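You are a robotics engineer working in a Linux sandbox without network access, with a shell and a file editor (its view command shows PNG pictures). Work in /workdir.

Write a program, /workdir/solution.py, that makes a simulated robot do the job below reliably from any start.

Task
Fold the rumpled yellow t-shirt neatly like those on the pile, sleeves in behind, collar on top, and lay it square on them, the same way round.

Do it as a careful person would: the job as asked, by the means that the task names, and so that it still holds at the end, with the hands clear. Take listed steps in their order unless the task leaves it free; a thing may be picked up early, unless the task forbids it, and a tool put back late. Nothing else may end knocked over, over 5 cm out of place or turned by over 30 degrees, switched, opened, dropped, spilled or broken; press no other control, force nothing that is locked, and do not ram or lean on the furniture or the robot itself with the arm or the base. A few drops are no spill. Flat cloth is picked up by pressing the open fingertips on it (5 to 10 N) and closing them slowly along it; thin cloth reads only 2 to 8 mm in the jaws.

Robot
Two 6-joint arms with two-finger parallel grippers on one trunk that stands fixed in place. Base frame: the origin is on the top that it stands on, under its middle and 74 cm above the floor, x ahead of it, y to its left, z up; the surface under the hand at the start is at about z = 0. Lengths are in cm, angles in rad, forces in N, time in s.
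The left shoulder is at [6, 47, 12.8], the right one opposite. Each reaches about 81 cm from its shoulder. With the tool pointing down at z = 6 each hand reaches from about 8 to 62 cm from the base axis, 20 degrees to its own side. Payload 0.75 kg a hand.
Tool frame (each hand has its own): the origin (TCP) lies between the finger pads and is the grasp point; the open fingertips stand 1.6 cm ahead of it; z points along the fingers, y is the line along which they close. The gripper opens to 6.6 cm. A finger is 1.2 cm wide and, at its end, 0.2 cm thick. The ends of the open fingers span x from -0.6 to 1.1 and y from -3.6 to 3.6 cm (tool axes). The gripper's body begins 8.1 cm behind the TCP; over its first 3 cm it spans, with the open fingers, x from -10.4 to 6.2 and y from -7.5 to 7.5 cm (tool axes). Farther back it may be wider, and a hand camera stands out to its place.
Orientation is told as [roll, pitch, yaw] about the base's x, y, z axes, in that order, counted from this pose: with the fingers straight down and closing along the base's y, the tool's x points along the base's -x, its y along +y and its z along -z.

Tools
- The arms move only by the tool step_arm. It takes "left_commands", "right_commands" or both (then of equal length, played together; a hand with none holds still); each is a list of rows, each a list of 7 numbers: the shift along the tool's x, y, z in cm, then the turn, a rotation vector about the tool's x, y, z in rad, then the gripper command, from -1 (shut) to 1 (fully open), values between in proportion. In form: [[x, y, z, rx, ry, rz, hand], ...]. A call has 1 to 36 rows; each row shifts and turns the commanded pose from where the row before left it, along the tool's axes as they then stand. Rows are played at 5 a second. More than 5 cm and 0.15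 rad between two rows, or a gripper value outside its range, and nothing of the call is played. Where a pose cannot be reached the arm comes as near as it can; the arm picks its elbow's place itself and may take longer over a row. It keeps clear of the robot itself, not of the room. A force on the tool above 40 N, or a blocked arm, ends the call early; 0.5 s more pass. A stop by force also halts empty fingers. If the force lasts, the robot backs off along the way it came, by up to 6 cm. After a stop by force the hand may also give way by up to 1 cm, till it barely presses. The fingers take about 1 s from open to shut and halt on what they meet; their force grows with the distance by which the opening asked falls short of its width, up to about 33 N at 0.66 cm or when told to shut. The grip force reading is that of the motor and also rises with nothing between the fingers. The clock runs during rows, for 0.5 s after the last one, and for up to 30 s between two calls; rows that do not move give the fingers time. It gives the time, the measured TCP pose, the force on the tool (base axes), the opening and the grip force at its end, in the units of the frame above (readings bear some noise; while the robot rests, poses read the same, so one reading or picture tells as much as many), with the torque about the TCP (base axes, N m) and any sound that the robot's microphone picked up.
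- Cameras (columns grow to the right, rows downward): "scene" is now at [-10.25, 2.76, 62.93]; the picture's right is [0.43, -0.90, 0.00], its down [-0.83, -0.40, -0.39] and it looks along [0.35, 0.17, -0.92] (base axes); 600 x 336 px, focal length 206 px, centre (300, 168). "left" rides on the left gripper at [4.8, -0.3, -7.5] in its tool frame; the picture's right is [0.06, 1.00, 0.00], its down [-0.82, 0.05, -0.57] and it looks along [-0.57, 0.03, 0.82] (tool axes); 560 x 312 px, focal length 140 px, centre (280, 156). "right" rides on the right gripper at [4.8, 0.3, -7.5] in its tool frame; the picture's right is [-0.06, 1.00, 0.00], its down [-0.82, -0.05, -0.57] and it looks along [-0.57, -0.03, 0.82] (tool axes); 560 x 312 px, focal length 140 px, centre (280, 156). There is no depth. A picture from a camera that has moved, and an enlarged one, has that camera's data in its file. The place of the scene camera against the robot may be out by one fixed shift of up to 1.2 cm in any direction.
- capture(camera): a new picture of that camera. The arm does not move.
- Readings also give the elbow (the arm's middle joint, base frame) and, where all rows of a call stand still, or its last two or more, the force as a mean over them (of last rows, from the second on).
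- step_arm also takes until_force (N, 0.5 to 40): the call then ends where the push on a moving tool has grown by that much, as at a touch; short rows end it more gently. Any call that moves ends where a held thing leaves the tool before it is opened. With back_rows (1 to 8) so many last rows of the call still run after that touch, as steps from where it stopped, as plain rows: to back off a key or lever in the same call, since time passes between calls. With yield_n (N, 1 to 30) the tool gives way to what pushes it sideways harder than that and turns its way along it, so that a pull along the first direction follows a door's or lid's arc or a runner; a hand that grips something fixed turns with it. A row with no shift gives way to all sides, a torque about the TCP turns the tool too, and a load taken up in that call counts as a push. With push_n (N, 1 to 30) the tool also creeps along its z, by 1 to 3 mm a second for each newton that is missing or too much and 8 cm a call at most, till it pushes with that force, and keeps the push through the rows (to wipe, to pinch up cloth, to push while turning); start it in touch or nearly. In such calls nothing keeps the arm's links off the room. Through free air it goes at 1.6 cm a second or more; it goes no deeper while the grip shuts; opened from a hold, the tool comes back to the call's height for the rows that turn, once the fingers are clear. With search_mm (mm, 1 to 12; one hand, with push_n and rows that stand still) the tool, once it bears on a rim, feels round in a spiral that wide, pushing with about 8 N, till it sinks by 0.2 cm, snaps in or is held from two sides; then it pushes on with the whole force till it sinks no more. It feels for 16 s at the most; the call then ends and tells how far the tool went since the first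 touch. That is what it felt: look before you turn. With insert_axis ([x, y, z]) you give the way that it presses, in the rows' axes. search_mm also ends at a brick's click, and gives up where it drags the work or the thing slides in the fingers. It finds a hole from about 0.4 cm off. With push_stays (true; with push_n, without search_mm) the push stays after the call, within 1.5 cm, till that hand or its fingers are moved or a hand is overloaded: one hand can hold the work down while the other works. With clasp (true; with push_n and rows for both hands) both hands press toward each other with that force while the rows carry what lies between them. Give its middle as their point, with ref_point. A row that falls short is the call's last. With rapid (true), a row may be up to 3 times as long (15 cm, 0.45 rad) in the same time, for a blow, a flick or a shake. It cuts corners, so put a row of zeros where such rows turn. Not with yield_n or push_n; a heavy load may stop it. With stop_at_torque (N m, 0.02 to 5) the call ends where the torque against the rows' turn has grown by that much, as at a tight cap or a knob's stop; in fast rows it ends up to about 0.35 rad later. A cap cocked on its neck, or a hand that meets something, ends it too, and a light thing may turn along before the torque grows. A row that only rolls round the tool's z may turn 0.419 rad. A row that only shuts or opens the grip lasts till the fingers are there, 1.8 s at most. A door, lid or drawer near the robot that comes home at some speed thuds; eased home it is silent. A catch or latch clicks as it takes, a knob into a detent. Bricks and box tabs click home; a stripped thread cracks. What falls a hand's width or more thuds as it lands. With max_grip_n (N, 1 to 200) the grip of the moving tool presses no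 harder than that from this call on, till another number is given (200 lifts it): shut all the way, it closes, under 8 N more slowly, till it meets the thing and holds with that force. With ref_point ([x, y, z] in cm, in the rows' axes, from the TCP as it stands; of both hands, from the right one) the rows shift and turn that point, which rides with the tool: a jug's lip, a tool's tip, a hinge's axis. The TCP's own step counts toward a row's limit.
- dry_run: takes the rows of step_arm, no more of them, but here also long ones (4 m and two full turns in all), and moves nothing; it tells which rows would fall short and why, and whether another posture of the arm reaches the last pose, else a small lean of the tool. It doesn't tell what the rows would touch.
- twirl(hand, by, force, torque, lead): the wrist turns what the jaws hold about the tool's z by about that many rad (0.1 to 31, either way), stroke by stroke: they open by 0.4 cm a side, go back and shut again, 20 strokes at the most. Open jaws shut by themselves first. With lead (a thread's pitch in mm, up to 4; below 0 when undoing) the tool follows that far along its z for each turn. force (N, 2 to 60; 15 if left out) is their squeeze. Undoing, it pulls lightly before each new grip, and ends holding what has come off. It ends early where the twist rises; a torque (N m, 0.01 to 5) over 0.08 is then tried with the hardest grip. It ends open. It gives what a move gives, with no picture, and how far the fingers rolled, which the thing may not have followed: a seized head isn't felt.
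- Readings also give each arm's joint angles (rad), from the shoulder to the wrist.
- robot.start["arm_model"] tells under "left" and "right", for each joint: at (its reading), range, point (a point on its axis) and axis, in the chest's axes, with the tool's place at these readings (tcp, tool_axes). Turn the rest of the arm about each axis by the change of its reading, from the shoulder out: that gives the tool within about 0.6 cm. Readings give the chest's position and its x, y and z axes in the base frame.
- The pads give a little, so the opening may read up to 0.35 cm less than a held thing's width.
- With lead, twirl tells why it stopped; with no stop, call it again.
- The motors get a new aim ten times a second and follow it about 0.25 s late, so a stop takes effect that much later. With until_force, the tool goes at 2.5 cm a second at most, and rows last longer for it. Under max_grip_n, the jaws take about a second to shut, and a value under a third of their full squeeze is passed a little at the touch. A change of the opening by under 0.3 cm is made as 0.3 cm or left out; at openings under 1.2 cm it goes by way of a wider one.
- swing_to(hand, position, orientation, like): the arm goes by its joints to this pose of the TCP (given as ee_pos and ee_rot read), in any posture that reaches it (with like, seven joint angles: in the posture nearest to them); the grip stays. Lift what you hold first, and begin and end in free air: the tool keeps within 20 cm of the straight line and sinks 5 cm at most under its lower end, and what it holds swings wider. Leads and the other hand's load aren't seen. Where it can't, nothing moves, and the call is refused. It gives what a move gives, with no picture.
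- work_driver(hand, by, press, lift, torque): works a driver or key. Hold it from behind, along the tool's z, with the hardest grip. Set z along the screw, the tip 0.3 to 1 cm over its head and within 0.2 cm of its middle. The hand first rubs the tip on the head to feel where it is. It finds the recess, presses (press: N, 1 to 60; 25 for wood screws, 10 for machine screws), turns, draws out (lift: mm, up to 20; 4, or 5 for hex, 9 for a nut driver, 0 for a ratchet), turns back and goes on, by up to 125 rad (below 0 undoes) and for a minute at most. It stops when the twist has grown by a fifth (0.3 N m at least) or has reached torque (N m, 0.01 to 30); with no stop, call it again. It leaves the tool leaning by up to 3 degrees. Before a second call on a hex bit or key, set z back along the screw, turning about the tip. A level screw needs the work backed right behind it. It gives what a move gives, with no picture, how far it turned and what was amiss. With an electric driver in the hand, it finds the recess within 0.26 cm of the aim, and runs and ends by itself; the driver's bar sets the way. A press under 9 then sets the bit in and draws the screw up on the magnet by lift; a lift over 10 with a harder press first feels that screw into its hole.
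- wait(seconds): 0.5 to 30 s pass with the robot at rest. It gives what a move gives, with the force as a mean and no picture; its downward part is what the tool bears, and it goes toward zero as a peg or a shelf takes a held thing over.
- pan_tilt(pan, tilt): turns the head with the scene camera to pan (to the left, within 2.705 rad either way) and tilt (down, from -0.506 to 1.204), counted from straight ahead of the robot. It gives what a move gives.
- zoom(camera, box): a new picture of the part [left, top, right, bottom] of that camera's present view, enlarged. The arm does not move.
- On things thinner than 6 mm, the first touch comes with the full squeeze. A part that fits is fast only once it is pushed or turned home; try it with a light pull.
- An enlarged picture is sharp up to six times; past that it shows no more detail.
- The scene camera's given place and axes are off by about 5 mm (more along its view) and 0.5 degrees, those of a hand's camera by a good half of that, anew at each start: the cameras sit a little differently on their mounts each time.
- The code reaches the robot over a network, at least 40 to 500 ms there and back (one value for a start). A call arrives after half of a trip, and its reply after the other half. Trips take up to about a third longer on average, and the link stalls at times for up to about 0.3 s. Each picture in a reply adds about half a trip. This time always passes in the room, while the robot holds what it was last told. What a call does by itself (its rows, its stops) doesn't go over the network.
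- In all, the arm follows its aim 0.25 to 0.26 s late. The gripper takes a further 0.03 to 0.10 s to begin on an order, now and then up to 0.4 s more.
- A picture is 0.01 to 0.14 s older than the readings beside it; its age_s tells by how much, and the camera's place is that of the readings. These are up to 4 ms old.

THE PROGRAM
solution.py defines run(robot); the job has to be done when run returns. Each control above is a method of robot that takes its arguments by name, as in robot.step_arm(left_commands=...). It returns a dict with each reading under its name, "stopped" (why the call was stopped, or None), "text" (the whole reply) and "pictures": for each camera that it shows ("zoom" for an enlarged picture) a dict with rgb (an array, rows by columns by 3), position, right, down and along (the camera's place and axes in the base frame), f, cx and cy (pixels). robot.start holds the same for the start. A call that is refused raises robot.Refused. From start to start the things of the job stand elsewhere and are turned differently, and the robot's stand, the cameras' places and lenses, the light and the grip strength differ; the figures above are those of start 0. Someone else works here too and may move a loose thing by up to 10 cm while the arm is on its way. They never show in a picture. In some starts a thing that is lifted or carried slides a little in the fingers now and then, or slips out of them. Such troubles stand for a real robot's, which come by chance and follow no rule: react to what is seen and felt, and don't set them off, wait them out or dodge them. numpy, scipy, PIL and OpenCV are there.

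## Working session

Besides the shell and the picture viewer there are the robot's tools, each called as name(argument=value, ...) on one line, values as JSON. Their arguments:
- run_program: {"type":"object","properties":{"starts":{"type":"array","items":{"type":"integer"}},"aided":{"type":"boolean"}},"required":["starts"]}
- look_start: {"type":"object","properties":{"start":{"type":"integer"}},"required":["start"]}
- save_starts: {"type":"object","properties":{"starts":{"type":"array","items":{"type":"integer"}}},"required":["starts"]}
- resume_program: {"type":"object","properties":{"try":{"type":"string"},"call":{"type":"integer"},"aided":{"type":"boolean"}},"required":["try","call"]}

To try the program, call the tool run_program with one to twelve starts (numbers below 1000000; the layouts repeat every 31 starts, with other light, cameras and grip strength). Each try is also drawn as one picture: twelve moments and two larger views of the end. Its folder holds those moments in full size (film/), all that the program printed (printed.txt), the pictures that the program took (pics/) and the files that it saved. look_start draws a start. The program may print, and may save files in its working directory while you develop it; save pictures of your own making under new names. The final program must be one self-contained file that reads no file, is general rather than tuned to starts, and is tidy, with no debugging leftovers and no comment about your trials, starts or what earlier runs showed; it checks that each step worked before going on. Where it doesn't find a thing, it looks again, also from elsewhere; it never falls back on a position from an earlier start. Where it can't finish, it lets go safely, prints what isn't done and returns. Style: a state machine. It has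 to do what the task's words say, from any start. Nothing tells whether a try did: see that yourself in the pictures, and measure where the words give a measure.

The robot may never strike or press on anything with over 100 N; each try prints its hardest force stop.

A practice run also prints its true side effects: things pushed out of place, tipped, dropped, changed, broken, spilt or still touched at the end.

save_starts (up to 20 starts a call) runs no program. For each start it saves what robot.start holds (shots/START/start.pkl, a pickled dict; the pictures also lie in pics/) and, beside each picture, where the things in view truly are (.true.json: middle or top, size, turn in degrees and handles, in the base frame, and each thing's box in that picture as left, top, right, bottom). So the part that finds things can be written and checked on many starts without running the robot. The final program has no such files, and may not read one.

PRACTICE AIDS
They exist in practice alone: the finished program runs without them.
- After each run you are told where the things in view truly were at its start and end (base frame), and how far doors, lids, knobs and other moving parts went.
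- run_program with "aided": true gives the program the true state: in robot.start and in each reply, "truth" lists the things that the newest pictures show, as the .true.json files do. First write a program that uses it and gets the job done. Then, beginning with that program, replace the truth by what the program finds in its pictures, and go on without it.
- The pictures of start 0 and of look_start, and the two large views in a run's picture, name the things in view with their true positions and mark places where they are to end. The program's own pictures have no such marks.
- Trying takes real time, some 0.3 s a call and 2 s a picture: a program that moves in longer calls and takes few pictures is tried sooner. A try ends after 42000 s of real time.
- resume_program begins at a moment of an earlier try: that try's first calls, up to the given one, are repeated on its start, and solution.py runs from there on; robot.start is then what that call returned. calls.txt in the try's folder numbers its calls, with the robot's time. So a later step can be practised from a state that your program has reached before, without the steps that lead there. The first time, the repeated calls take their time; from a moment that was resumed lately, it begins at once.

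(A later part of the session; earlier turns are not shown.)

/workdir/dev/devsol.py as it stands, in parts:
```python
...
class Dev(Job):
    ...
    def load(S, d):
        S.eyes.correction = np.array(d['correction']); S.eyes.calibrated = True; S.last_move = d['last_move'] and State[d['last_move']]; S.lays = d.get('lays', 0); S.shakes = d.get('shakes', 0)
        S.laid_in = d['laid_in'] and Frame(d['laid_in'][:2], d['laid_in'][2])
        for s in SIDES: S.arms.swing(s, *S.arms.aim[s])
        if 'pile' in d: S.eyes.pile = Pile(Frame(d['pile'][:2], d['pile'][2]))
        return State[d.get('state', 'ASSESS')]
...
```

View /workdir/view/a.png

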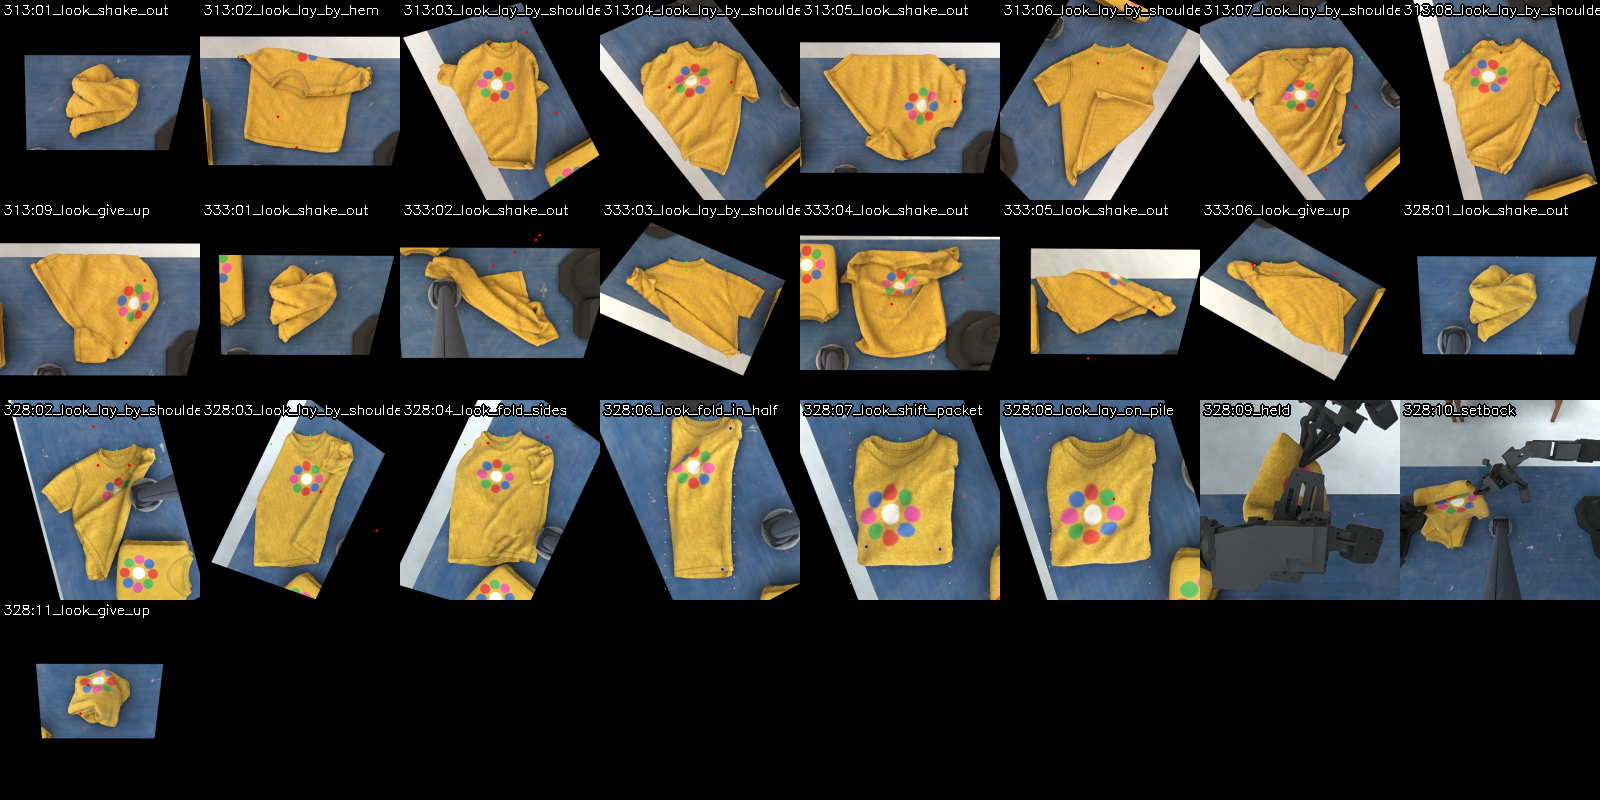

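```bash
cd /workdir; grep -E "^     side|look area|^   pile" runs/034_start313/log.txt | sed 's/  */ /g' | cut -c1-230; echo; grep -E "^   pile|LAY_BY|FOLD_SIDES|plan" runs/033_start156/log.txt runs/032_start127/log.txt runs/034_start333/log.txt| grep -A1 -E "pile|LAY_BY|FOLD_SIDES" | grep -v -E "^--|SHAKE|: *\[.*[A-Z]$" | sed 's/runs.0//; s/.log.txt//; s/  */ /g' | cut -c1-230; grep -E "TEXT 1(58|60)|SETBACK|droop 0.5" runs/034_start328/log.txt | cut -c1-330
```

```text
 pile [13.1 23.3] 179 strips {'1l': (109.9, [17.0, -7.0], 90), '1r': (5.8, [18.0, -15.0], -120), '-1l': (110.9, [15.0, -17.0], 172), '-1r': (8.9, [19.0, -15.0], -105)}
[12] 12s/33 look area 362 print 0 collar 0.30 none hems [41.2]
[37] 61s/1520 look area 1010 print 0 collar 0.43 none hems [2.6, 5.6]
 side 1: no len 40.3 side(r 0.06 s -0.07) hem(r 0.06 s 0.09) print -0.2 wr 15 shoulder -1.0
 side -1: no len 40.3 side(r 0.00 s 0.00 unseen) hem(r 0.12 s 0.00) print -1.9 wr 13 shoulder -0.9
[52] 90s/2007 look area 921 print 64 collar 0.25 up hems [14.3, 16.1]
[69] 123s/2474 look area 1058 print 60 collar 0.32 up hems [21.2, 26.1]
[86] 158s/2842 look area 1075 print 61 collar 0.34 none hems [20.6, 25.7]
[113] 208s/3579 look area 1068 print 0 collar 0.03 down hems [17.8, 23.6]
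[128] 239s/3952 look area 1071 print 56 collar 0.38 up hems [19.0, 23.8]
[151] 283s/4533 look area 1025 print 67 collar 0.34 up hems [12.1, 14.9]
[168] 318s/4840 look area 977 print 62 collar 0.42 none hems [9.3, 15.1]

33_start156: pile [11. 22.] -164 strips {'1l': (117.3, [21.0, -7.0], 90), '1r': (11.0, [16.0, -15.0], -112), '-1l': (117.3, [20.0, -7.0], 105), '-1r': (11.2, [17.0, -15.0], -105)}
33_start156: plan [85.5, 51.9] 0.7 ['right', ([24.0, -27.0], -68)] {'r': [(13, 10), (43, 72), (43, 12)]} 0.1s
33_start156: plan [61.2, 84.8] 4.9 [([26.0, -15.0], -120)] {'l': [(-96, 20), (-113, 36), (-113, 48)], 'r': [(32, 5), (5, 84), (5, 12)]} 0.2s
33_start156: plan [147.3, 16.6] 0.5 [1, ([16.0, -15.0], -112), 'left'] {'r': [(55, 0), (74, 12), (74, 12), (68, 12)], 'l': [(-125, 5), (-106, 12), (-106, 24), (-112, 12)]} 0.3s
32_start127: pile [13. 23.2] 179 strips {'1l': (109.4, [17.0, -7.0], 90), '1r': (4.8, [18.0, -15.0], -120), '-1l': (105.5, [15.0, -17.0], 172), '-1r': (8.8, [19.0, -15.0], -105)}
32_start127: plan [51.3, 32.1] 0.6 ['right', ([27.0, -25.0], -60)] {'r': [(144, 20), (104, 84), (54, 12)]} 0.1s
32_start127: plan [43.1, 64.2] 4.5 [([28.0, -15.0], -128)] {'l': [(-80, 15), (-109, 48), (-109, 36)], 'r': [(29, 5), (0, 84), (0, 12)]} 0.3s
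32_start127: plan [129.3, 6.5] 0.8 [1, ([18.0, -15.0], -120), 'left'] {'r': [(50, 0), (68, 12), (68, 12), (60, 12)], 'l': [(-130, 0), (-112, 24), (-112, 36), (-120, 12)]} 0.3s
34_start333: pile [23.1 7.3] -180 strips {'1l': (141.1, [15.0, -18.0], 172), '1r': (91.9, [11.0, -19.0], -172), '-1l': (111.2, [15.0, -19.0], 172), '-1r': (85.3, [9.0, -20.0], -165)}
34_start333: plan [189.2, 196.5] 0.5 ['right', ([25.0, -33.0], -60)] {'r': [(22, 10), (42, 72), (32, 12)]} 0.3s
34_start333: plan [466.8, 149.6] 5.0 [([17.0, -22.0], -7)] {'r': [(-33, 5), (7, 24), (7, 12)], 'l': [(-81, 40), (-81, 84), (-71, 36)]} 0.4s
   plan [0.0, 8.0, 12.0, 24.0] 36.0 droop 0.53 [16.0] {'l': ['sw12/0', '41/-15/-0', '32/-30/-12', '32/15/-6'], 'r': ['sw24/0', '41/-30/-6', '50/15/6', '32/-0/-6']} 3.0s
   TEXT 158 left hand out of reach, approached as far as the arm can: row 4 (row 4: the arm would meet the robot's body; short by 0.4 cm and 0.017 rad)
   TEXT 160 right hand out of reach, approached as far as the arm can: row 3 (row 3: joint 6 at its end (1 is at the shoulder); short by 1.4 cm and 0.07 rad)
   SETBACK [163] 275s/5173 l [ 2.7 21.7 25.5] w0.60 q[ 2.6 -0.5  2.3 -1.1  1.6 -0.2] | r [ 7.3  8.3 23.8] w0.47 q[1.4 0.2 1.6 0.7 0.7 3.1]
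```

```bash
cd /workdir; sed -n 1,30p dev/puppet.py | cut -c1-200; grep -n "def arm_posture" -A32 src/a_geometry.py; grep -n "^POST\|^WRIST\|^SHOULDER\|^HAND\|STOOP\|LEAST_DROOP" src/a_geometry.py | head; python - <<'EOF'
import pickle
s=pickle.load(open('/workdir/shots/25/start.pkl','rb'))
for j in s['arm_model']['right']['joints'] if 'joints' in s['arm_model']['right'] else s['arm_model']['right'].items(): print(j)
EOF
```

```text
class Puppet:
    """Paints a make-believe shirt into the pictures and lifts low poses clear of the real one."""
    def __init__(S, r, air, V):
        S.r = r; S.air = air; S.V = V; S.Refused = r.Refused; S.shape = None; S.mark = None; S.cmd = {}; S.shut = {}; S.start = S.fix(dict(r.start)); S.heap = None
        for s in SIDES: S.sync(s, S.start)
    def up(S, p): return p + UP * 9 * np.clip(1 - p[2] / 25, 0, 1) * S.air
    def down(S, p): return p - UP * 9 * np.clip(1 - (p[2] - 9) / 16, 0, 1) * S.air
    def axes(S, o, s): return Rotation.from_euler('xyz', o[s + '_ee_rot']).as_matrix() @ TOOL_DOWN
    def sync(S, s, o): S.cmd[s] = np.array(o[s + '_ee_pos'], float), S.axes(o, s)
    def fix(S, o):
        for s in SIDES:
            if s + '_ee_pos' in o: o[s + '_ee_pos'] = S.down(np.array(o[s + '_ee_pos'], float)).tolist()
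            if S.shut.get(s) and s + '_grip_width' in o: o[s + '_grip_width'] = 1.2
        return o
    def pan_tilt(S, **k): return S.fix(S.r.pan_tilt(**k))
    def wait(S, **k):
        o = S.fix(S.r.wait(**k))
        for s in SIDES: S.sync(s, o)
        return o
    def swing_to(S, **k):
        o = S.fix(S.r.swing_to(**k)); S.cmd[k['hand']] = np.array(k['position']), Rotation.from_euler('xyz', k['orientation']).as_matrix() @ TOOL_DOWN; return o
    def step_arm(S, **k):
        for s in SIDES:
            rows = []
            for r in k.get(s + '_commands', []):
                p, R = S.cmd[s]; q = p + R @ r[:3]; d = R.T @ (S.up(q) - S.up(p)); rows.append([*d.tolist(), *r[3:]]); S.cmd[s] = q, R @ turn(r[3:6]); S.shut[s] = r[6] == -1
            if rows: k[s + '_commands'] = rows
        return S.fix(S.r.step_arm(**k))
112:def arm_posture(side, point, axes):
113-    """Shoulder-to-wrist distance, upper arm's stoop, wrist's bend and forearm's direction for poses."""
114-    wrist = point - HAND * axes[..., 2] - SHOULDER[side]
115-    span = np.linalg.norm(wrist, axis=-1)
116-    inner = np.arccos(np.clip((span ** 2 + FOREARM ** 2 - UPPER_ARM ** 2) / (2 * span * FOREARM), -1, 1))
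117-    slope = np.arctan2(np.hypot(wrist[..., 0], wrist[..., 1]), wrist[..., 2])
118-    forearm = at_height(unit(wrist[..., :2]) * np.sin(slope + inner)[..., None], np.cos(slope + inner))
119-    return span, slope - inner, np.arccos(np.clip((forearm * axes[..., 2]).sum(-1), -1, 1)), forearm
120-
121-
122-def droop_of(forearm, axes):
123-    """The sine of the angle by which tools point below their forearms; about zero the wrist has to spin round."""
124-    return (np.cross(unit(np.cross(UP, forearm)), forearm) * axes[..., 2]).sum(-1)
125-
126-
127-def post_offset(points):
128-    """The vectors from the axis of the post that carries the head to some points."""
129-    along = POST_TOP - POST_FOOT
130-    return points - POST_FOOT - np.clip((points - POST_FOOT) @ along / (along @ along), 0, 1)[..., None] * along
131-
132-
133-def post_distance(points):
134-    """The distance of points from the head and its post."""
135-    return np.minimum(np.linalg.norm(post_offset(points), axis=-1) - POST_RADIUS, np.linalg.norm(points - HEAD, axis=-1) - HEAD_RADIUS)
136-
137-
138-def within_reach(side, point, axes):
139-    """The nearest pose in which the arm is not stretched out, its wrist is bent but not overbent and its hand clears the post."""
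140-    for _ in range(200):
141-        span, stoop, bend, forearm = arm_posture(side, point, axes)
142-        slack = min(WRIST_REACH - span, 25 * (STOOP - stoop), 25 * (WRIST_BEND - bend))
143-        away, hull = unit(point - SHOULDER[side]), GRIPPER_HULL @ axes.T
144-        gaps = post_distance(point + hull)
21:SHOULDER = {side: np.array([6.0, 47.0 * SIGN[side], 12.8]) for side in SIDES}
23:WRIST_REACH, WRIST_BEND, LEAST_DROOP, STOOP = 59.0, 2.08, 0.2, 1.2
31:POST_FOOT, POST_TOP = np.array([1.0, 0.0, 0.0]), np.array([-16.0, 0.0, 52.0])
33:POST_RADIUS, POST_GAP, POST_FOOT_RADIUS, ARM_FOOT_RADIUS = 2.5, 3.2, 5.0, 10.7
142:        slack = min(WRIST_REACH - span, 25 * (STOOP - stoop), 25 * (WRIST_BEND - bend))
151:        elif slack > 0.4 and droop_of(forearm, axes) < LEAST_DROOP:
('at', [0.00157, -0.06493, 0.0, 1.73486, -0.00209, 1.49261, -0.00524])
('range', [[-3.05433, 3.05433], [-1.81514, 1.22173], [0.0, 0.0], [0.03491, 3.10669], [-3.05433, 3.05433], [-1.8326, 2.19911], [-3.05433, 3.05433]])
('point', [[6.0, -47.0, -4.8], [6.0, -47.0, 0.0], [6.0, -47.0, 0.0], [9.99, -46.99, 30.33], [29.9, -46.96, 28.35], [39.85, -46.95, 27.36], [39.63, -46.97, 16.89]])
('axis', [[0.0, 0.0, 1.0], [-0.0015, 1.0, 0.0], [0.0, 0.0, 0.0], [-0.0015, 1.0, 0.0], [0.9951, 0.0015, -0.0989], [-0.0017, 1.0, -0.0021], [-0.0208, -0.0021, -0.9998]])
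('slides', [False, False, False, False, False, False, False])
('tcp', [39.44, -46.99, 7.39])
('tool_axes', [[-0.9998, -0.0061, 0.02], [-0.0061, 1.0, -0.002], [-0.02, -0.0021, -0.9998]])
```

```bash
cd /workdir; ls; wc -l src/*.py; cat src/i_job.py
```

```text
dev
old
pics
runs
shots
solution.py
src
start0
view
   191 src/a_geometry.py
   154 src/b_motion.py
   126 src/c_vision.py
   149 src/d_pattern.py
   309 src/e_room.py
   214 src/f_plan.py
   211 src/g_hands.py
   255 src/h_survey.py
   616 src/i_job.py
  2225 total


# ---------------------------------------------------------------- the job

class State(enum.Enum):
    CALIBRATE = "calibrate"
    ASSESS = "assess"
    SHAKE_OUT = "shake_out"
    LAY_BY_SHOULDERS = "lay_by_shoulders"
    LAY_BY_HEM = "lay_by_hem"
    FOLD_SIDES = "fold_sides"
    FOLD_IN_HALF = "fold_in_half"
    SHIFT_PACKET = "shift_packet"
    LAY_ON_PILE = "lay_on_pile"
    CHECK_PILE = "check_pile"
    TAKE_OFF_PILE = "take_off_pile"
    RECOVER = "recover"
    DONE = "done"
    GIVE_UP = "give_up"


class Landing(typing.NamedTuple):
    """A way onto the pile, which ends by drawing the shirt taut.

    Less cloth hanging ahead of the hands, a shorter run and an aim off the pile's middle spare reach.
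    """

    cost: float
    longest_hang: float
    run: float
    draw: float
    miss: float


def passes(faults, allowance):
    """Whether all faults, each a multiple of its tolerance, are within the allowance; else it tells the worst."""
    worst = max(faults, key=faults.get)
    if faults[worst] > allowance:
        print(f"        not neat enough: {worst}, {faults[worst]:.1f} times the tolerance")
    return faults[worst] <= allowance


class Job:
    """The state machine: each state is a method that returns the next one."""

    TIME_LIMIT, LAST_RESTART, WORST_PLAN = 900.0, 560.0, 80.0
    MOST_SETBACKS, MOST_TRAILS, MOST_LAYS, MOST_REFOLDS, MOST_SHIFTS, MOST_MISSES = 12, 3, 4, 2, 2, 4
    HEAD_POSES = ((Eyes.PAN, Eyes.TILT), (0.6, 1.15), (-0.6, 1.15), (0.0, 0.85))
    THICKNESS = {State.FOLD_SIDES: 0.8, State.FOLD_IN_HALF: 1.4}
    SPREAD_OUT, FOLDED = (State.LAY_BY_SHOULDERS, State.LAY_BY_HEM), (State.FOLD_SIDES, State.FOLD_IN_HALF)
    FINISHING = (State.FOLD_IN_HALF, State.SHIFT_PACKET, State.LAY_ON_PILE)
    INSTEAD = {State.FOLD_SIDES: State.LAY_BY_SHOULDERS, State.FOLD_IN_HALF: State.FOLD_SIDES,
               State.SHIFT_PACKET: State.LAY_ON_PILE, State.SHAKE_OUT: State.RECOVER}
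    SHORTEST_DIAGONAL, SHORTEST_TRAIL = 39.5, 34.0
    FOLD_OPENING, STRETCH = 4.4, 1.1
    RELEASE, SWEEP = 1.5, 3.0
    HALF_OPENING, HALF_INSET, HALF_SURPLUS = 5.0, 2.0, 0.9
    SCOOP_DEPTHS, SPREAD, DROOP = (4.6, 5.3, 5.8), 0.8, 0.65
    LANDINGS = (Landing(0, 20.0, 1.0, 0.2, 0.0), Landing(8, 16.0, 0.82, 0.9, 0.0),
                Landing(12, 16.0, 0.82, 0.9, 1.0), Landing(24, 14.5, 0.66, 1.5, 1.2))
    RELEASE_HEIGHT, TOP_HEIGHT, TOP_PRINT = Pile.HEIGHT + 1.5, Pile.HEIGHT + 2.6, np.array([0.0, -2.7])

    def __init__(self, robot):
        self.robot = robot
        self.arms = Arms(robot)
        self.hands = Hands(self.arms)
        self.eyes = Eyes(robot)
        self.survey = self.sight = None
        self.collar = self.hem = self.trunk = self.laid_in = self.diagonal = None
        self.face_up, self.sides_to_fold = False, {}
        self.last_move, self.failed = None, []
        self.shakes = self.lays = self.refolds = self.packets = self.shifts = self.misses = self.setbacks = 0

    def run(self, state=State.CALIBRATE):
        while state not in (State.DONE, State.GIVE_UP):
            if state is not State.ASSESS:
                print(f"{self.arms.reading['time']:4.0f} s  {state.value}")
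            try:
                following = getattr(self, state.value)()
                if state not in (State.ASSESS, State.RECOVER):
                    self.failed = []
            except (Setback, self.robot.Refused) as setback:
                print(f"        setback: {setback}")
                following = self._after(setback, state)
            state = following
        getattr(self, state.value)()

    def _after(self, setback, state):
        """A shirt that lies out of the hands' reach is laid elsewhere; after other setbacks they are freed first."""
        self.setbacks += 1
        self.failed.append(state)
        if self.setbacks > self.MOST_SETBACKS:
            return State.GIVE_UP
        if not isinstance(setback, OutOfReach) or any(map(self.arms.holds_cloth, SIDES)) or state is State.TAKE_OFF_PILE:
            return State.RECOVER
        return self._instead(state)

    def _instead(self, state):
        """What to try where a move cannot be made."""
        if state is State.FOLD_SIDES and self.last_move in self.FOLDED:
            return State.SHAKE_OUT
        return self.INSTEAD.get(state, State.SHAKE_OUT)

    # ---- looking

    def calibrate(self):
        """Finds how the scene camera sits by looking at the shut fingertips."""
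        eyes, sightings = self.eyes, []
        eyes.turn_head()
        self.hands.go(Hands.REST, dict.fromkeys(SIDES, 0.0))
        backdrop = eyes.capture()
        for x, y, tilt in ((18, 28, 0.6), (45, 25, 0.1)):
            self.hands.go({side: outward(side, (x, y * SIGN[side], 11), tilt) for side in SIDES})
            for side in SIDES:
                tip, axes = self.arms.pose(side)
                picture = eyes.enlarge(tip, 7)
                pixel = fingertip_pixel(View(picture), backdrop, tip, axes)
                if pixel is not None:
                    sightings.append((picture, tip, pixel))
        if len(sightings) > 1:
            eyes.correction = camera_correction(sightings)[0]
        eyes.calibrated = True
        return State.ASSESS

    def look(self, height):
        """Finds the pile, the table and the shirt, turning the head elsewhere for what does not show."""
        eyes = self.eyes
        self.hands.park()
        self.sight = None
        for index, head in enumerate(self.HEAD_POSES):
            if index:
                eyes.turn_head(*head)
            eyes.capture()
            eyes.find_pile()
            if eyes.pile is not None:
                if self.survey is None or eyes.pile.shift_from(self.survey.pile) > 2:
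                    eyes.table = Table(eyes.overview)
                    self.survey = Survey(eyes)
                self.sight = eyes.find_shirt(height)
            if self.sight is not None:
                break
        if index:
            eyes.turn_head()
            eyes.capture()
        if eyes.pile is None:
            raise Setback("the pile is nowhere to be seen")

    def assess(self):
        """Looks at how the shirt lies and chooses the next move."""
        self.look(self.THICKNESS.get(self.last_move, CLOTH_HEIGHT))
        if self.sight is None:
            raise Setback("the shirt is nowhere to be seen")
        state = self._judge_packet() if self.last_move is State.FOLD_IN_HALF else None
        if state is None and self.last_move in self.FOLDED:
            state = self._judge_strip()
        state = state or self._judge_spread()
        if state is not State.SHAKE_OUT and self.failed.count(state) > 1 + (state in self.FINISHING):
            state = self._instead(state)
        return State.GIVE_UP if self.arms.reading["time"] > self.TIME_LIMIT and state not in self.FINISHING else state

    def _late(self):
        """Whether there is no time left to begin afresh."""
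        return self.arms.reading["time"] > self.LAST_RESTART

    def _judge_spread(self):
        """The next move for a shirt that is not folded: folding, if one of its sides lies straight, else spreading."""
        sight, hems = self.sight, likely_hems(self.sight.silhouette)
        found = (sight.collar_above_print(10), sight.front_collar(), sight.neck_opposite(hems))
        self.collar = next(filter(self._fits_last_move, found), None)
        self.face_up = self.collar is not None
        if self.face_up and sight.print_middle is not None:
            self.sides_to_fold = self._straight_sides()
            if self.sides_to_fold:
                return State.FOLD_SIDES
        elif not self.face_up and sight.silhouette.area > 750:
            self.collar = self._find_collar()
            self.face_up = self.collar is not None and sight.area_of(sight.print, self.collar, (0, -14), (8, 9)) > 2
        self.hem = self._find_hem(hems)
        if self.lays >= self.MOST_LAYS or self.last_move in self.FOLDED or (self.collar is None and self.hem is None):
            return State.SHAKE_OUT
        return State.LAY_BY_HEM if self.collar is None or self.hem is not None and self._hem_is_next() else State.LAY_BY_SHOULDERS

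    def _hem_is_next(self):
        """Whether to go on by the hem where both ends of the shirt show."""
        if self.last_move is State.SHAKE_OUT:
            in_fold = self.laid_in.local(self.collar.origin)[1] > -7
            return self.diagonal.shows_hem or in_fold and self.survey.suits_hem()
        return self.last_move is State.LAY_BY_SHOULDERS and self.survey.suits_hem()

    def _fits_last_move(self, collar):
        """Whether there is a collar that points the way in which the shirt has just been spread out."""
        return collar is not None and (self.last_move not in self.SPREAD_OUT or abs(wrapped(collar.angle - self.laid_in.angle)) < 0.8)

    def _expected(self, point):
        """Where the last move may have left a point of the shirt; what passed for a cuff may have been a corner of the hem."""
        if self.last_move is State.SHAKE_OUT:
            return [self.laid_in.world(self.diagonal.place(point) * (way, 1)) for way in (1, -1)[:2 - self.diagonal.shows_hem]]
        return [self.laid_in.world(point)] if self.last_move in self.SPREAD_OUT else []

    def _straight_sides(self):
        """The sides along which the shirt lies smooth and at its full length, each with its fault and its trunk."""
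        sight, found = self.sight, {}
        for way in (1, -1):
            trunk = sight.trunk(self.collar, way)
            side, hem = trunk.sides[way], trunk.hem
            fault = max((LENGTH - trunk.length) / 2.4, side.roughness / 0.8, abs(side.slope) / 0.2, hem.roughness / 0.8,
                        abs(hem.slope) / 0.2, abs(trunk.frame.local(sight.print_middle)[0]) / 2.0, sight.wrinkles(trunk) / 25,
                        (sight.silhouette.distance(trunk.frame.world((way * 10.5, -4))) + 2.5) / 2.0)
            if side.seen and hem.seen and fault < 1 + 0.3 * max(self.lays - 1, 0):
                found[way] = fault, trunk
        return found

    def _find_collar(self):
        """The collar by its outline alone; a poorer likeness will do where the last move should have left it."""
        for error, collar in self.sight.collars():
            expected = any(np.linalg.norm(collar.origin - spot) < 8 for spot in self._expected((0, 0)))
            if error < (0.42 if expected and self._fits_last_move(collar) else 0.26):
                return collar
        return None

    def _find_hem(self, hems):
        """The frame and width of the likeliest hem, or None; a poorer one will do where the last move should have left it."""
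        spots, trust = self._expected((0, -LENGTH)), 5
        if self.last_move is State.SHAKE_OUT and self.diagonal.shows_hem:
            trust = 12
        elif self.last_move is State.SHAKE_OUT:
            spots.append(self.laid_in.world((0, -LENGTH - LEFT_CUFF[1] + 2)))
        hems = [(doubt - trust * any(np.linalg.norm(frame.origin - spot) < 9 for spot in spots), frame, width)
                for doubt, frame, width in hems]
        doubt, *hem = min(hems, key=cost_of, default=[math.inf])
        return hem if doubt < 3.5 else None

    def _folded_trunk(self):
        """Finds the trunk of a shirt that lies about as it was folded; tells whether it did."""
        neck = self.sight.neck(self.laid_in.angle)
        if neck is not None:
            self.trunk = self.sight.trunk(neck)
            self.collar, self.face_up = self.trunk.frame, True
        return neck is not None

    def _off_centre(self):
        """How far the collar and the print lie from midway between the creases."""
        trunk = self.trunk
        return abs(trunk.reach(1, -5) - trunk.reach(-1, -5) - trunk.frame.local(self.sight.print_middle)[0]) / 2

    def _judge_strip(self):
        """The next move for a shirt whose sides have been folded, or None if it has to be spread out again."""
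        if not self._folded_trunk() or not passes({"length": (LENGTH - self.trunk.length) / 4.2, "hem": self.trunk.hem.roughness / 1.5}, 1):
            return None
        trunk = self.trunk
        creases = {way: max(abs(trunk.reach(way, -5) - CREASE) / 2.1, abs(trunk.reach(way, -40) - HEM_CREASE) / 3.0,
                            trunk.sides[way].bulge / 1.7) for way in (1, -1)}
        self.sides_to_fold = {way: (fault, trunk) for way, fault in creases.items() if fault < 1}
        faults = {"right crease": creases[1], "left crease": creases[-1],
                  "width at the collar": abs(trunk.width(-5) - 2 * CREASE + 0.2) / 1.8,
                  "width at the hem": (trunk.width(-40) - 2 * CREASE) / 1.5, "slant of the hem": abs(trunk.hem.slope) / 0.11,
                  "collar off centre": self._off_centre() / 1.4, "wrinkles": self.sight.wrinkles(trunk) / 45}
        if passes(faults, 1 + 0.2 * self.refolds + 0.5 * self._late()):
            return State.FOLD_IN_HALF
        return State.FOLD_SIDES if self.sides_to_fold and self.refolds < self.MOST_REFOLDS else None

    def _judge_packet(self):
        """The next move if the shirt lies folded in half and fit for the pile, else None."""
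        if not self._folded_trunk():
            return None
        trunk = self.trunk
        faults = {"length": abs(trunk.top + trunk.length - Pile.LENGTH) / 2.6, "slant of the fold": abs(trunk.hem.slope) / 0.15,
                  "width at the collar": abs(trunk.width(-4) - Pile.WIDTH) / 3.0,
                  "width at the fold": abs(trunk.width(-18) - Pile.WIDTH) / 3.0,
                  "sticking out": max(side.bulge for side in trunk.sides.values()) / 1.7,
                  "collar off centre": self._off_centre() / 1.8, "warp": self.sight.fit_print(trunk.frame.angle)[1] / 0.27}
        begun = bool(self.shifts or self.misses)
        if self.misses >= self.MOST_MISSES or not passes(faults, 1 + 0.1 * (self.packets - 1) + 0.2 * begun + self._late()):
            return None
        stay, = self.survey.packet(trunk.frame, self._inside_creases(GRIP_FROM_FOLD - trunk.length, 0), np.zeros((1, 2)))
        cramped = min(map(cost_of, self._shifts().values())) < stay
        return State.SHIFT_PACKET if cramped and self.shifts < self.MOST_SHIFTS * (1 + (stay > 15)) else State.LAY_ON_PILE

    # ---- spreading the shirt out

    def _cheapest(self, options, kind=Plan):
        """The plan, and what goes with it, of the least awkward option: a cost, the arguments of a plan and more."""
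        total, best = math.inf, None
        for cost, arguments, *more in sorted(options, key=cost_of):
            if cost < total:
                plan = kind(self.eyes.pile, *arguments)
                if cost + plan.cost < total and plan.cost < self.WORST_PLAN:
< truncated lines 309-392 >
...shirt from its shoulders and lays it down face up; one that is tucked in is pinched near the neck."""
        collar, silhouette, pinches = self.collar, self.sight.silhouette, []
        for way in (1, -1):
            seam, inwards = np.array([way * 12.5, -2.8]), unit([-way * 0.45, -1])
            outside = silhouette.distance(collar.world(seam))
            edge = seam if outside < -2 else collar.local(silhouette.nearest_edge(collar.world(seam)))
            spot = NECK_SPOT * (way, 1) if outside > 3.3 else edge + 1.8 * inwards
            pinches.append(Pinch(collar.world(spot), collar.angle - QUARTER + heading(inwards), strictness=2))
        half_span = min(np.linalg.norm(pinches[0].point - pinches[1].point) / 2 + 0.9, SHOULDER_SPOT[0])
        return self._lay_sheet(State.LAY_BY_SHOULDERS, pinches, self.face_up, half_span)

    def lay_by_hem(self):
        """Hangs the shirt from the corners of its hem and lays it down face up."""
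        frame, width = self.hem
        face_up = self.sight.area_of(self.sight.print, frame, (0, LENGTH - PRINT_DEPTH), (9, 9)) > 10
        if self.last_move is State.SHAKE_OUT and self.diagonal.shows_hem:
            face_up = self.diagonal.face_up((0, -LENGTH))
        pinches = [Pinch(frame.world((way * (width / 2 - 2.3), 1.7)), frame.angle, strictness=3) for way in (1, -1)]
        return self._lay_sheet(State.LAY_BY_HEM, pinches, face_up, min(width / 2 - 0.8, CORNER_SPOT[0]))

    def _lay_sheet(self, move, pinches, face_up, half_span):
        """Lifts the shirt by two pinches, the first on its right as it lies, and draws it out over the table."""
        spot, way = (SHOULDER_SPOT, 1) if move is State.LAY_BY_SHOULDERS else (CORNER_SPOT, -1)
        options = []
        for hand in SIDES:
            starts = dict(zip((hand, OTHER[hand]), pinches if face_up else pinches[::-1]))
            points = {side: pinch.point for side, pinch in starts.items()}
            cost, frame = self.survey.sheet(spot, hand)
            cost += pair_cost({side: point[:2] for side, point in points.items()})
            ends = {side: frame.world(end) for side, end in across((half_span, spot[1]), hand).items()}
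            options.append((cost, (starts, hang_and_lay(points, ends, way * frame.v, SHEET_SLOPE), 0.7), frame))
        plan, frame = self._cheapest(options)
        self.hands.pinch(plan.starts, *((3.2,) if move is State.LAY_BY_SHOULDERS else (4.0, SIDES)))
        self.last_move, self.laid_in, self.lays, self.refolds = move, frame, self.lays + 1, 0
        self.hands.carry(plan.legs[0], 4.0, rest=3)
        self.hands.carry(plan.legs[1], 3.5)
        if face_up:
            self.hands.set_down(dict.fromkeys(SIDES, 0.3))
            self.hands.spread_and_let_go(SIDES, 3.5)
        else:
            self.hands.let_go(SIDES, 3.2)
        return State.ASSESS

    # ---- folding

    def fold_sides(self):
        """Hangs the shirt from the crease of one side and lays it down to and fro, so that both sides come to lie under it."""
        options = []
        for (way, top_hand), (cost, frame) in self.survey.strips.items():
            if way not in self.sides_to_fold:
                continue
            fault, trunk = self.sides_to_fold[way]
            hands, offsets = (top_hand, OTHER[top_hand]), np.array(FAN_PINCHES)
            if trunk.open_side:
                offsets[1] -= np.clip(HALF_WIDTH - trunk.reach(way, -40), 0, 2)
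            else:
                offsets = np.minimum(offsets, trunk.reach(way, np.array([-5, -40])) - 1.2)
            spots = trunk.crease_ends(way, *offsets)
            top, hem = map(fan_way, offsets, FAN_CREASES)
            span = max(np.linalg.norm(spots[0] - spots[1]), 35.5) + self.STRETCH
            levels = np.sqrt(span ** 2 - ((top - hem) ** 2).sum(-1)) * [[0], [-1]] + TOP_PINCH + self.STRETCH / 2
            lay = {side: at_height(frame.world(np.stack([way * profile[:, 0], level], -1)), profile[:, 1])
                   for side, profile, level in zip(hands, (top, hem), levels)}
            pinches = {side: Pinch(trunk.frame.world(spot), trunk.frame.angle + QUARTER, strictness=8) for side, spot in zip(hands, spots)}
            points = {side: pinch.point for side, pinch in pinches.items()}
            legs = [hang_points(points, {side: lay[side][0] for side in SIDES})]
            legs += [{side: lay[side][part] for side in SIDES} for part in (slice(1, len(FAN_SLOPE)), slice(len(FAN_SLOPE), None))]
            cost += 6 * fault ** 2 + pair_cost({side: point[:2] for side, point in points.items()})
            options.append((cost, (pinches, legs, 3.0), way, frame, hands[1]))
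        plan, way, frame, hem_hand = self._cheapest(options)
        self.hands.pinch(plan.starts, self.FOLD_OPENING, [hem_hand])
        self.refolds += self.last_move in self.FOLDED
        self.last_move, self.laid_in = State.FOLD_SIDES, frame
        self.hands.carry(plan.legs[0], 3.5, rest=3)
        self.hands.lay(plan.legs[1], 3.0)
        self.hands.lay(plan.legs[2], 2.5)
        self.hands.let_go(SIDES, self.RELEASE, self.SWEEP * way * frame.u)
        return State.ASSESS

    def _inside_creases(self, level, inset):
        """Spots so far inside the two creases at this level, shared out between the hands as the pile needs it."""
        return {side: self.trunk.edge_at(way, level) - (way * inset, 0) for side, way in self.survey.edge_of.items()}

    def _abreast(self, frame, half_span, profile):
        """The ways on which the hands, to either side of a frame's middle line, follow a profile to its origin."""
        return {side: lay_points(frame.world((way * half_span, 0)), frame.v, profile) for side, way in self.survey.edge_of.items()}

    def fold_in_half(self):
        """Lifts the strip's middle and draws it over the hem, so that the hem's half rolls under the collar's."""
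        frame, spots = self.trunk.frame, self._inside_creases(-self.trunk.length / 2 - self.HALF_SURPLUS, self.HALF_INSET)
        ends = {side: frame.world(spot + (0.3 * np.sign(spot[0]), -HALF_FOLD_TRAVEL)) for side, spot in spots.items()}
        legs = [{side: lay_points(ends[side], -frame.v, profile) for side in SIDES} for profile in (HALF_FOLD_RISE, HALF_FOLD_SLOPE)]
        pinches = {side: Pinch(frame.world(spot), frame.angle, 0.5, 12) for side, spot in spots.items()}
        plan, = self._cheapest([(0, (pinches, legs, 4.0))])
        self.hands.pinch(plan.starts, self.HALF_OPENING, SIDES)
        self.last_move, self.laid_in = State.FOLD_IN_HALF, frame
        self.packets, self.shifts, self.misses = self.packets + 1, 0, 0
        self.hands.carry(plan.legs[0], 2.5)
        self.hands.lay(plan.legs[1], 2.8, exact=2)
        self.hands.let_go(SIDES, self.RELEASE + 0.7, -self.SWEEP * frame.v)
        return State.ASSESS

    def _shifts(self):
        """For each hand, the best shift by which it could draw the folded shirt towards its own side: (cost, shift)."""
        trunk, best = self.trunk, {}
        creases, middles = (self._inside_creases(level, 0) for level in (GRIP_FROM_FOLD - trunk.length, -trunk.length / 2))
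        for side, way in self.survey.edge_of.items():
            shifts = np.array([(way * pull, slant * pull) for pull in range(3, 15) for slant in np.linspace(-0.8, 0.8, 9)])
            costs = 1.5 + 0.1 * np.linalg.norm(shifts, axis=1) + self.survey.packet(trunk.frame, creases, shifts)
            costs += np.max([self.survey.shifted(trunk.frame, share * shifts).room_to_scoop(middles[side]) for share in (0, 0.5, 1)], 0)
            best[side] = costs.min(), shifts[costs.argmin()]
        return best

    def _edge_grips(self, level):
        """Where the hands are to pin the folded shirt as they scoop up its creases at this level; after a miss they bite deeper."""
        frame, depth = self.trunk.frame, self.SCOOP_DEPTHS[min(self.misses, len(self.SCOOP_DEPTHS) - 1)]
        return {side: Pinch(frame.world(spot), heading(-self.survey.edge_of[side] * frame.u), 0.8)
                for side, spot in self._inside_creases(level, depth).items()}

    def shift_packet(self):
        """Draws the folded shirt by one crease to where both hands have room beside it."""
        frame, grips, options = self.trunk.frame, self._edge_grips(-self.trunk.length / 2), []
        for side, (cost, shift) in self._shifts().items():
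            start = grips[side].point
            end = start + at_height(frame.world(shift) - frame.origin, 0.0)
            drag = np.array([start + 1.5 * UP, end + 1.5 * UP, end + 0.5 * UP])
            options.append((cost, ({side: grips[side]}, [{side: drag}], self.survey.edge_of), side))
        plan, side = self._cheapest(options, EdgePlan)
        self.shifts += 1
        if self.hands.scoop(side, *plan.starts[side]):
            start, axes = plan.starts[side]
            self.hands.carry({side: [(self.arms.aim[side][0] + point - start, axes) for point, _ in plan.legs[0][side]]}, 2.0)
        else:
            self.misses += 1
        self.hands.slide_out([side])
        return State.ASSESS

    def _onto_pile(self, starts, hang, landing):
        """The legs from these points onto the pile, with so much of the folded shirt hanging ahead of the hands."""
        pile, trunk = self.eyes.pile.frame, self.trunk
        far = max(SHOULDER.values(), key=lambda shoulder: np.linalg.norm(shoulder[:2] - pile.origin))
        aim = pile.moved((landing.miss * np.sign(pile.local(far)[0]), (trunk.top + trunk.length) / 2 - hang - landing.draw))
        lay = self._abreast(aim, np.linalg.norm(starts["left"] - starts["right"]) / 2,
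                            PACKET_SLOPE * (landing.run, hang / PACKET_HANG) + (0, self.RELEASE_HEIGHT))
        return [lift_points(starts, {side: way[0] for side, way in lay.items()}, 4), {side: way[1:] for side, way in lay.items()}]

    def _plan_transfer(self):
        """The plan for taking the folded shirt onto the pile, and how much of it hangs ahead of the hands."""
        trunk, options = self.trunk, []
        for landing in self.LANDINGS:
            hang = min(trunk.top + trunk.length - GRIP_FROM_FOLD, landing.longest_hang)
            grips = self._edge_grips(trunk.top - hang)
            left, right = (trunk.frame.local(grips[side].point) for side in SIDES)
            heights = np.linspace(4, hang + self.RELEASE_HEIGHT - 1.3, 3)
            rise = self._abreast(trunk.frame.moved((left + right) / 2), abs(left[0] - right[0]) / 2 + self.SPREAD,
                                 np.stack([-0.012 * heights ** 2, heights], -1))
            legs = [rise, *self._onto_pile({side: way[-1] for side, way in rise.items()}, hang, landing)]
            options.append((landing.cost, (grips, legs, self.survey.edge_of, self.DROOP * landing.run), hang))
        return self._cheapest(options, EdgePlan)

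    def lay_on_pile(self):
        """Lifts the folded shirt by its creases near the fold and lays it on the pile, collar first."""
        plan, hang = self._plan_transfer()
        for count, side in enumerate(SIDES, 1):
            if not self.hands.scoop(side, *plan.starts[side]):
                self.misses += 1
                self.hands.slide_out(SIDES[:count])
                return State.ASSESS
        self.last_move = State.LAY_ON_PILE
        self.hands.carry(plan.legs[0], 3.0, rest=2)
        planned_for, aims = self.eyes.pile, self.arms.aim
        self.eyes.capture()
        self.eyes.find_pile(0.35)
        if self.eyes.pile.shift_from(planned_for) > 2.0:
            starts = {side: aims[side][0] for side in SIDES}
            plan, = self._cheapest([(landing.cost, (aims, self._onto_pile(starts, hang, landing), self.survey.edge_of,
                                                    self.DROOP * landing.run, plan.seats)) for landing in self.LANDINGS], EdgePlan)
        else:
            self.eyes.pile = planned_for
        self.hands.carry(plan.legs[-2], 2.6, rest=3)
        self.hands.land(plan.legs[-1], 2.6)
        self.hands.slide_out(SIDES)
        return State.CHECK_PILE

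    def check_pile(self):
        """Looks whether the shirt lies smooth and square on the pile; if not, it is begun afresh while there is time."""
        self.hands.park()
        self.eyes.capture()
        beside = self.eyes.find_shirt()
        if beside is not None and beside.silhouette.area > 200:
            return State.ASSESS
        self.sight = self.eyes.look_at_pile(self.TOP_HEIGHT)
        if self.sight is None:
            raise Setback("the pile does not show")
        if self.sight.print_middle is not None and passes(self._faults_on_pile(), 1):
            return State.DONE
        return State.GIVE_UP if self._late() else State.TAKE_OFF_PILE

    def _faults_on_pile(self):
        """How the top shirt differs from a neat one, as multiples of the tolerances."""
        pile, silhouette = self.eyes.pile, self.sight.silhouette
        mark, warp = self.sight.fit_print(pile.frame.angle)
        aside, along = np.abs(pile.frame.local(mark.origin) - self.TOP_PRINT)
        room = self.eyes.shadow(pile.corners(0.25, self.TOP_HEIGHT - 0.5), silhouette.grid, self.TOP_HEIGHT)
        return {"warp": warp / 0.36, "shift across": aside / 2.0, "shift along": along / 2.0,
                "turn": abs(mark.angle - pile.frame.angle) / 0.25, "overhang": room.distance(silhouette.outline).max() / 2.3,
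                "hidden collar": (0.04 - self.sight.neckline_above(Frame(mark.origin, pile.frame.angle))) / 0.0105}

    # ---- ending

    def _free_hands(self):
        """Sets down what hangs from the hands, opens them and takes them to their rest."""
        arms = self.arms
        arms.resync()
        holding = [side for side in SIDES if arms.holds_cloth(side) and arms.place(side)[2] > 17]
        spot = self.survey.floor.middle if self.survey is not None else None
        keeper = min(holding, key=lambda side: reach_cost(side, spot), default=None)
        for side in sorted(SIDES, key=lambda side: side == keeper):
            if side == keeper:
                with contextlib.suppress(Setback):
                    self.hands.go({side: outward(side, at_height(spot, max(arms.place(side)[2], 30)), 0.5)})
                    arms.move({side: [(at_height(spot, 9), None)]})
                arms.resync()
            self.hands.withdraw(side)

    def recover(self):
        self._free_hands()
        if self.last_move in (State.SHAKE_OUT, *self.SPREAD_OUT):
            self.last_move = None
        if not self.eyes.calibrated:
            return State.CALIBRATE
        return State.CHECK_PILE if self.last_move is State.LAY_ON_PILE else State.ASSESS

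    def done(self):
        print("The shirt lies folded on the pile.")

    def give_up(self):
        try:
            self._free_hands()
        except (Setback, self.robot.Refused) as setback:
            print(f"The hands could not be cleared: {setback}")
        print("Not done: the shirt does not lie neatly folded on the pile.")


def run(robot):
    Job(robot).run()
```

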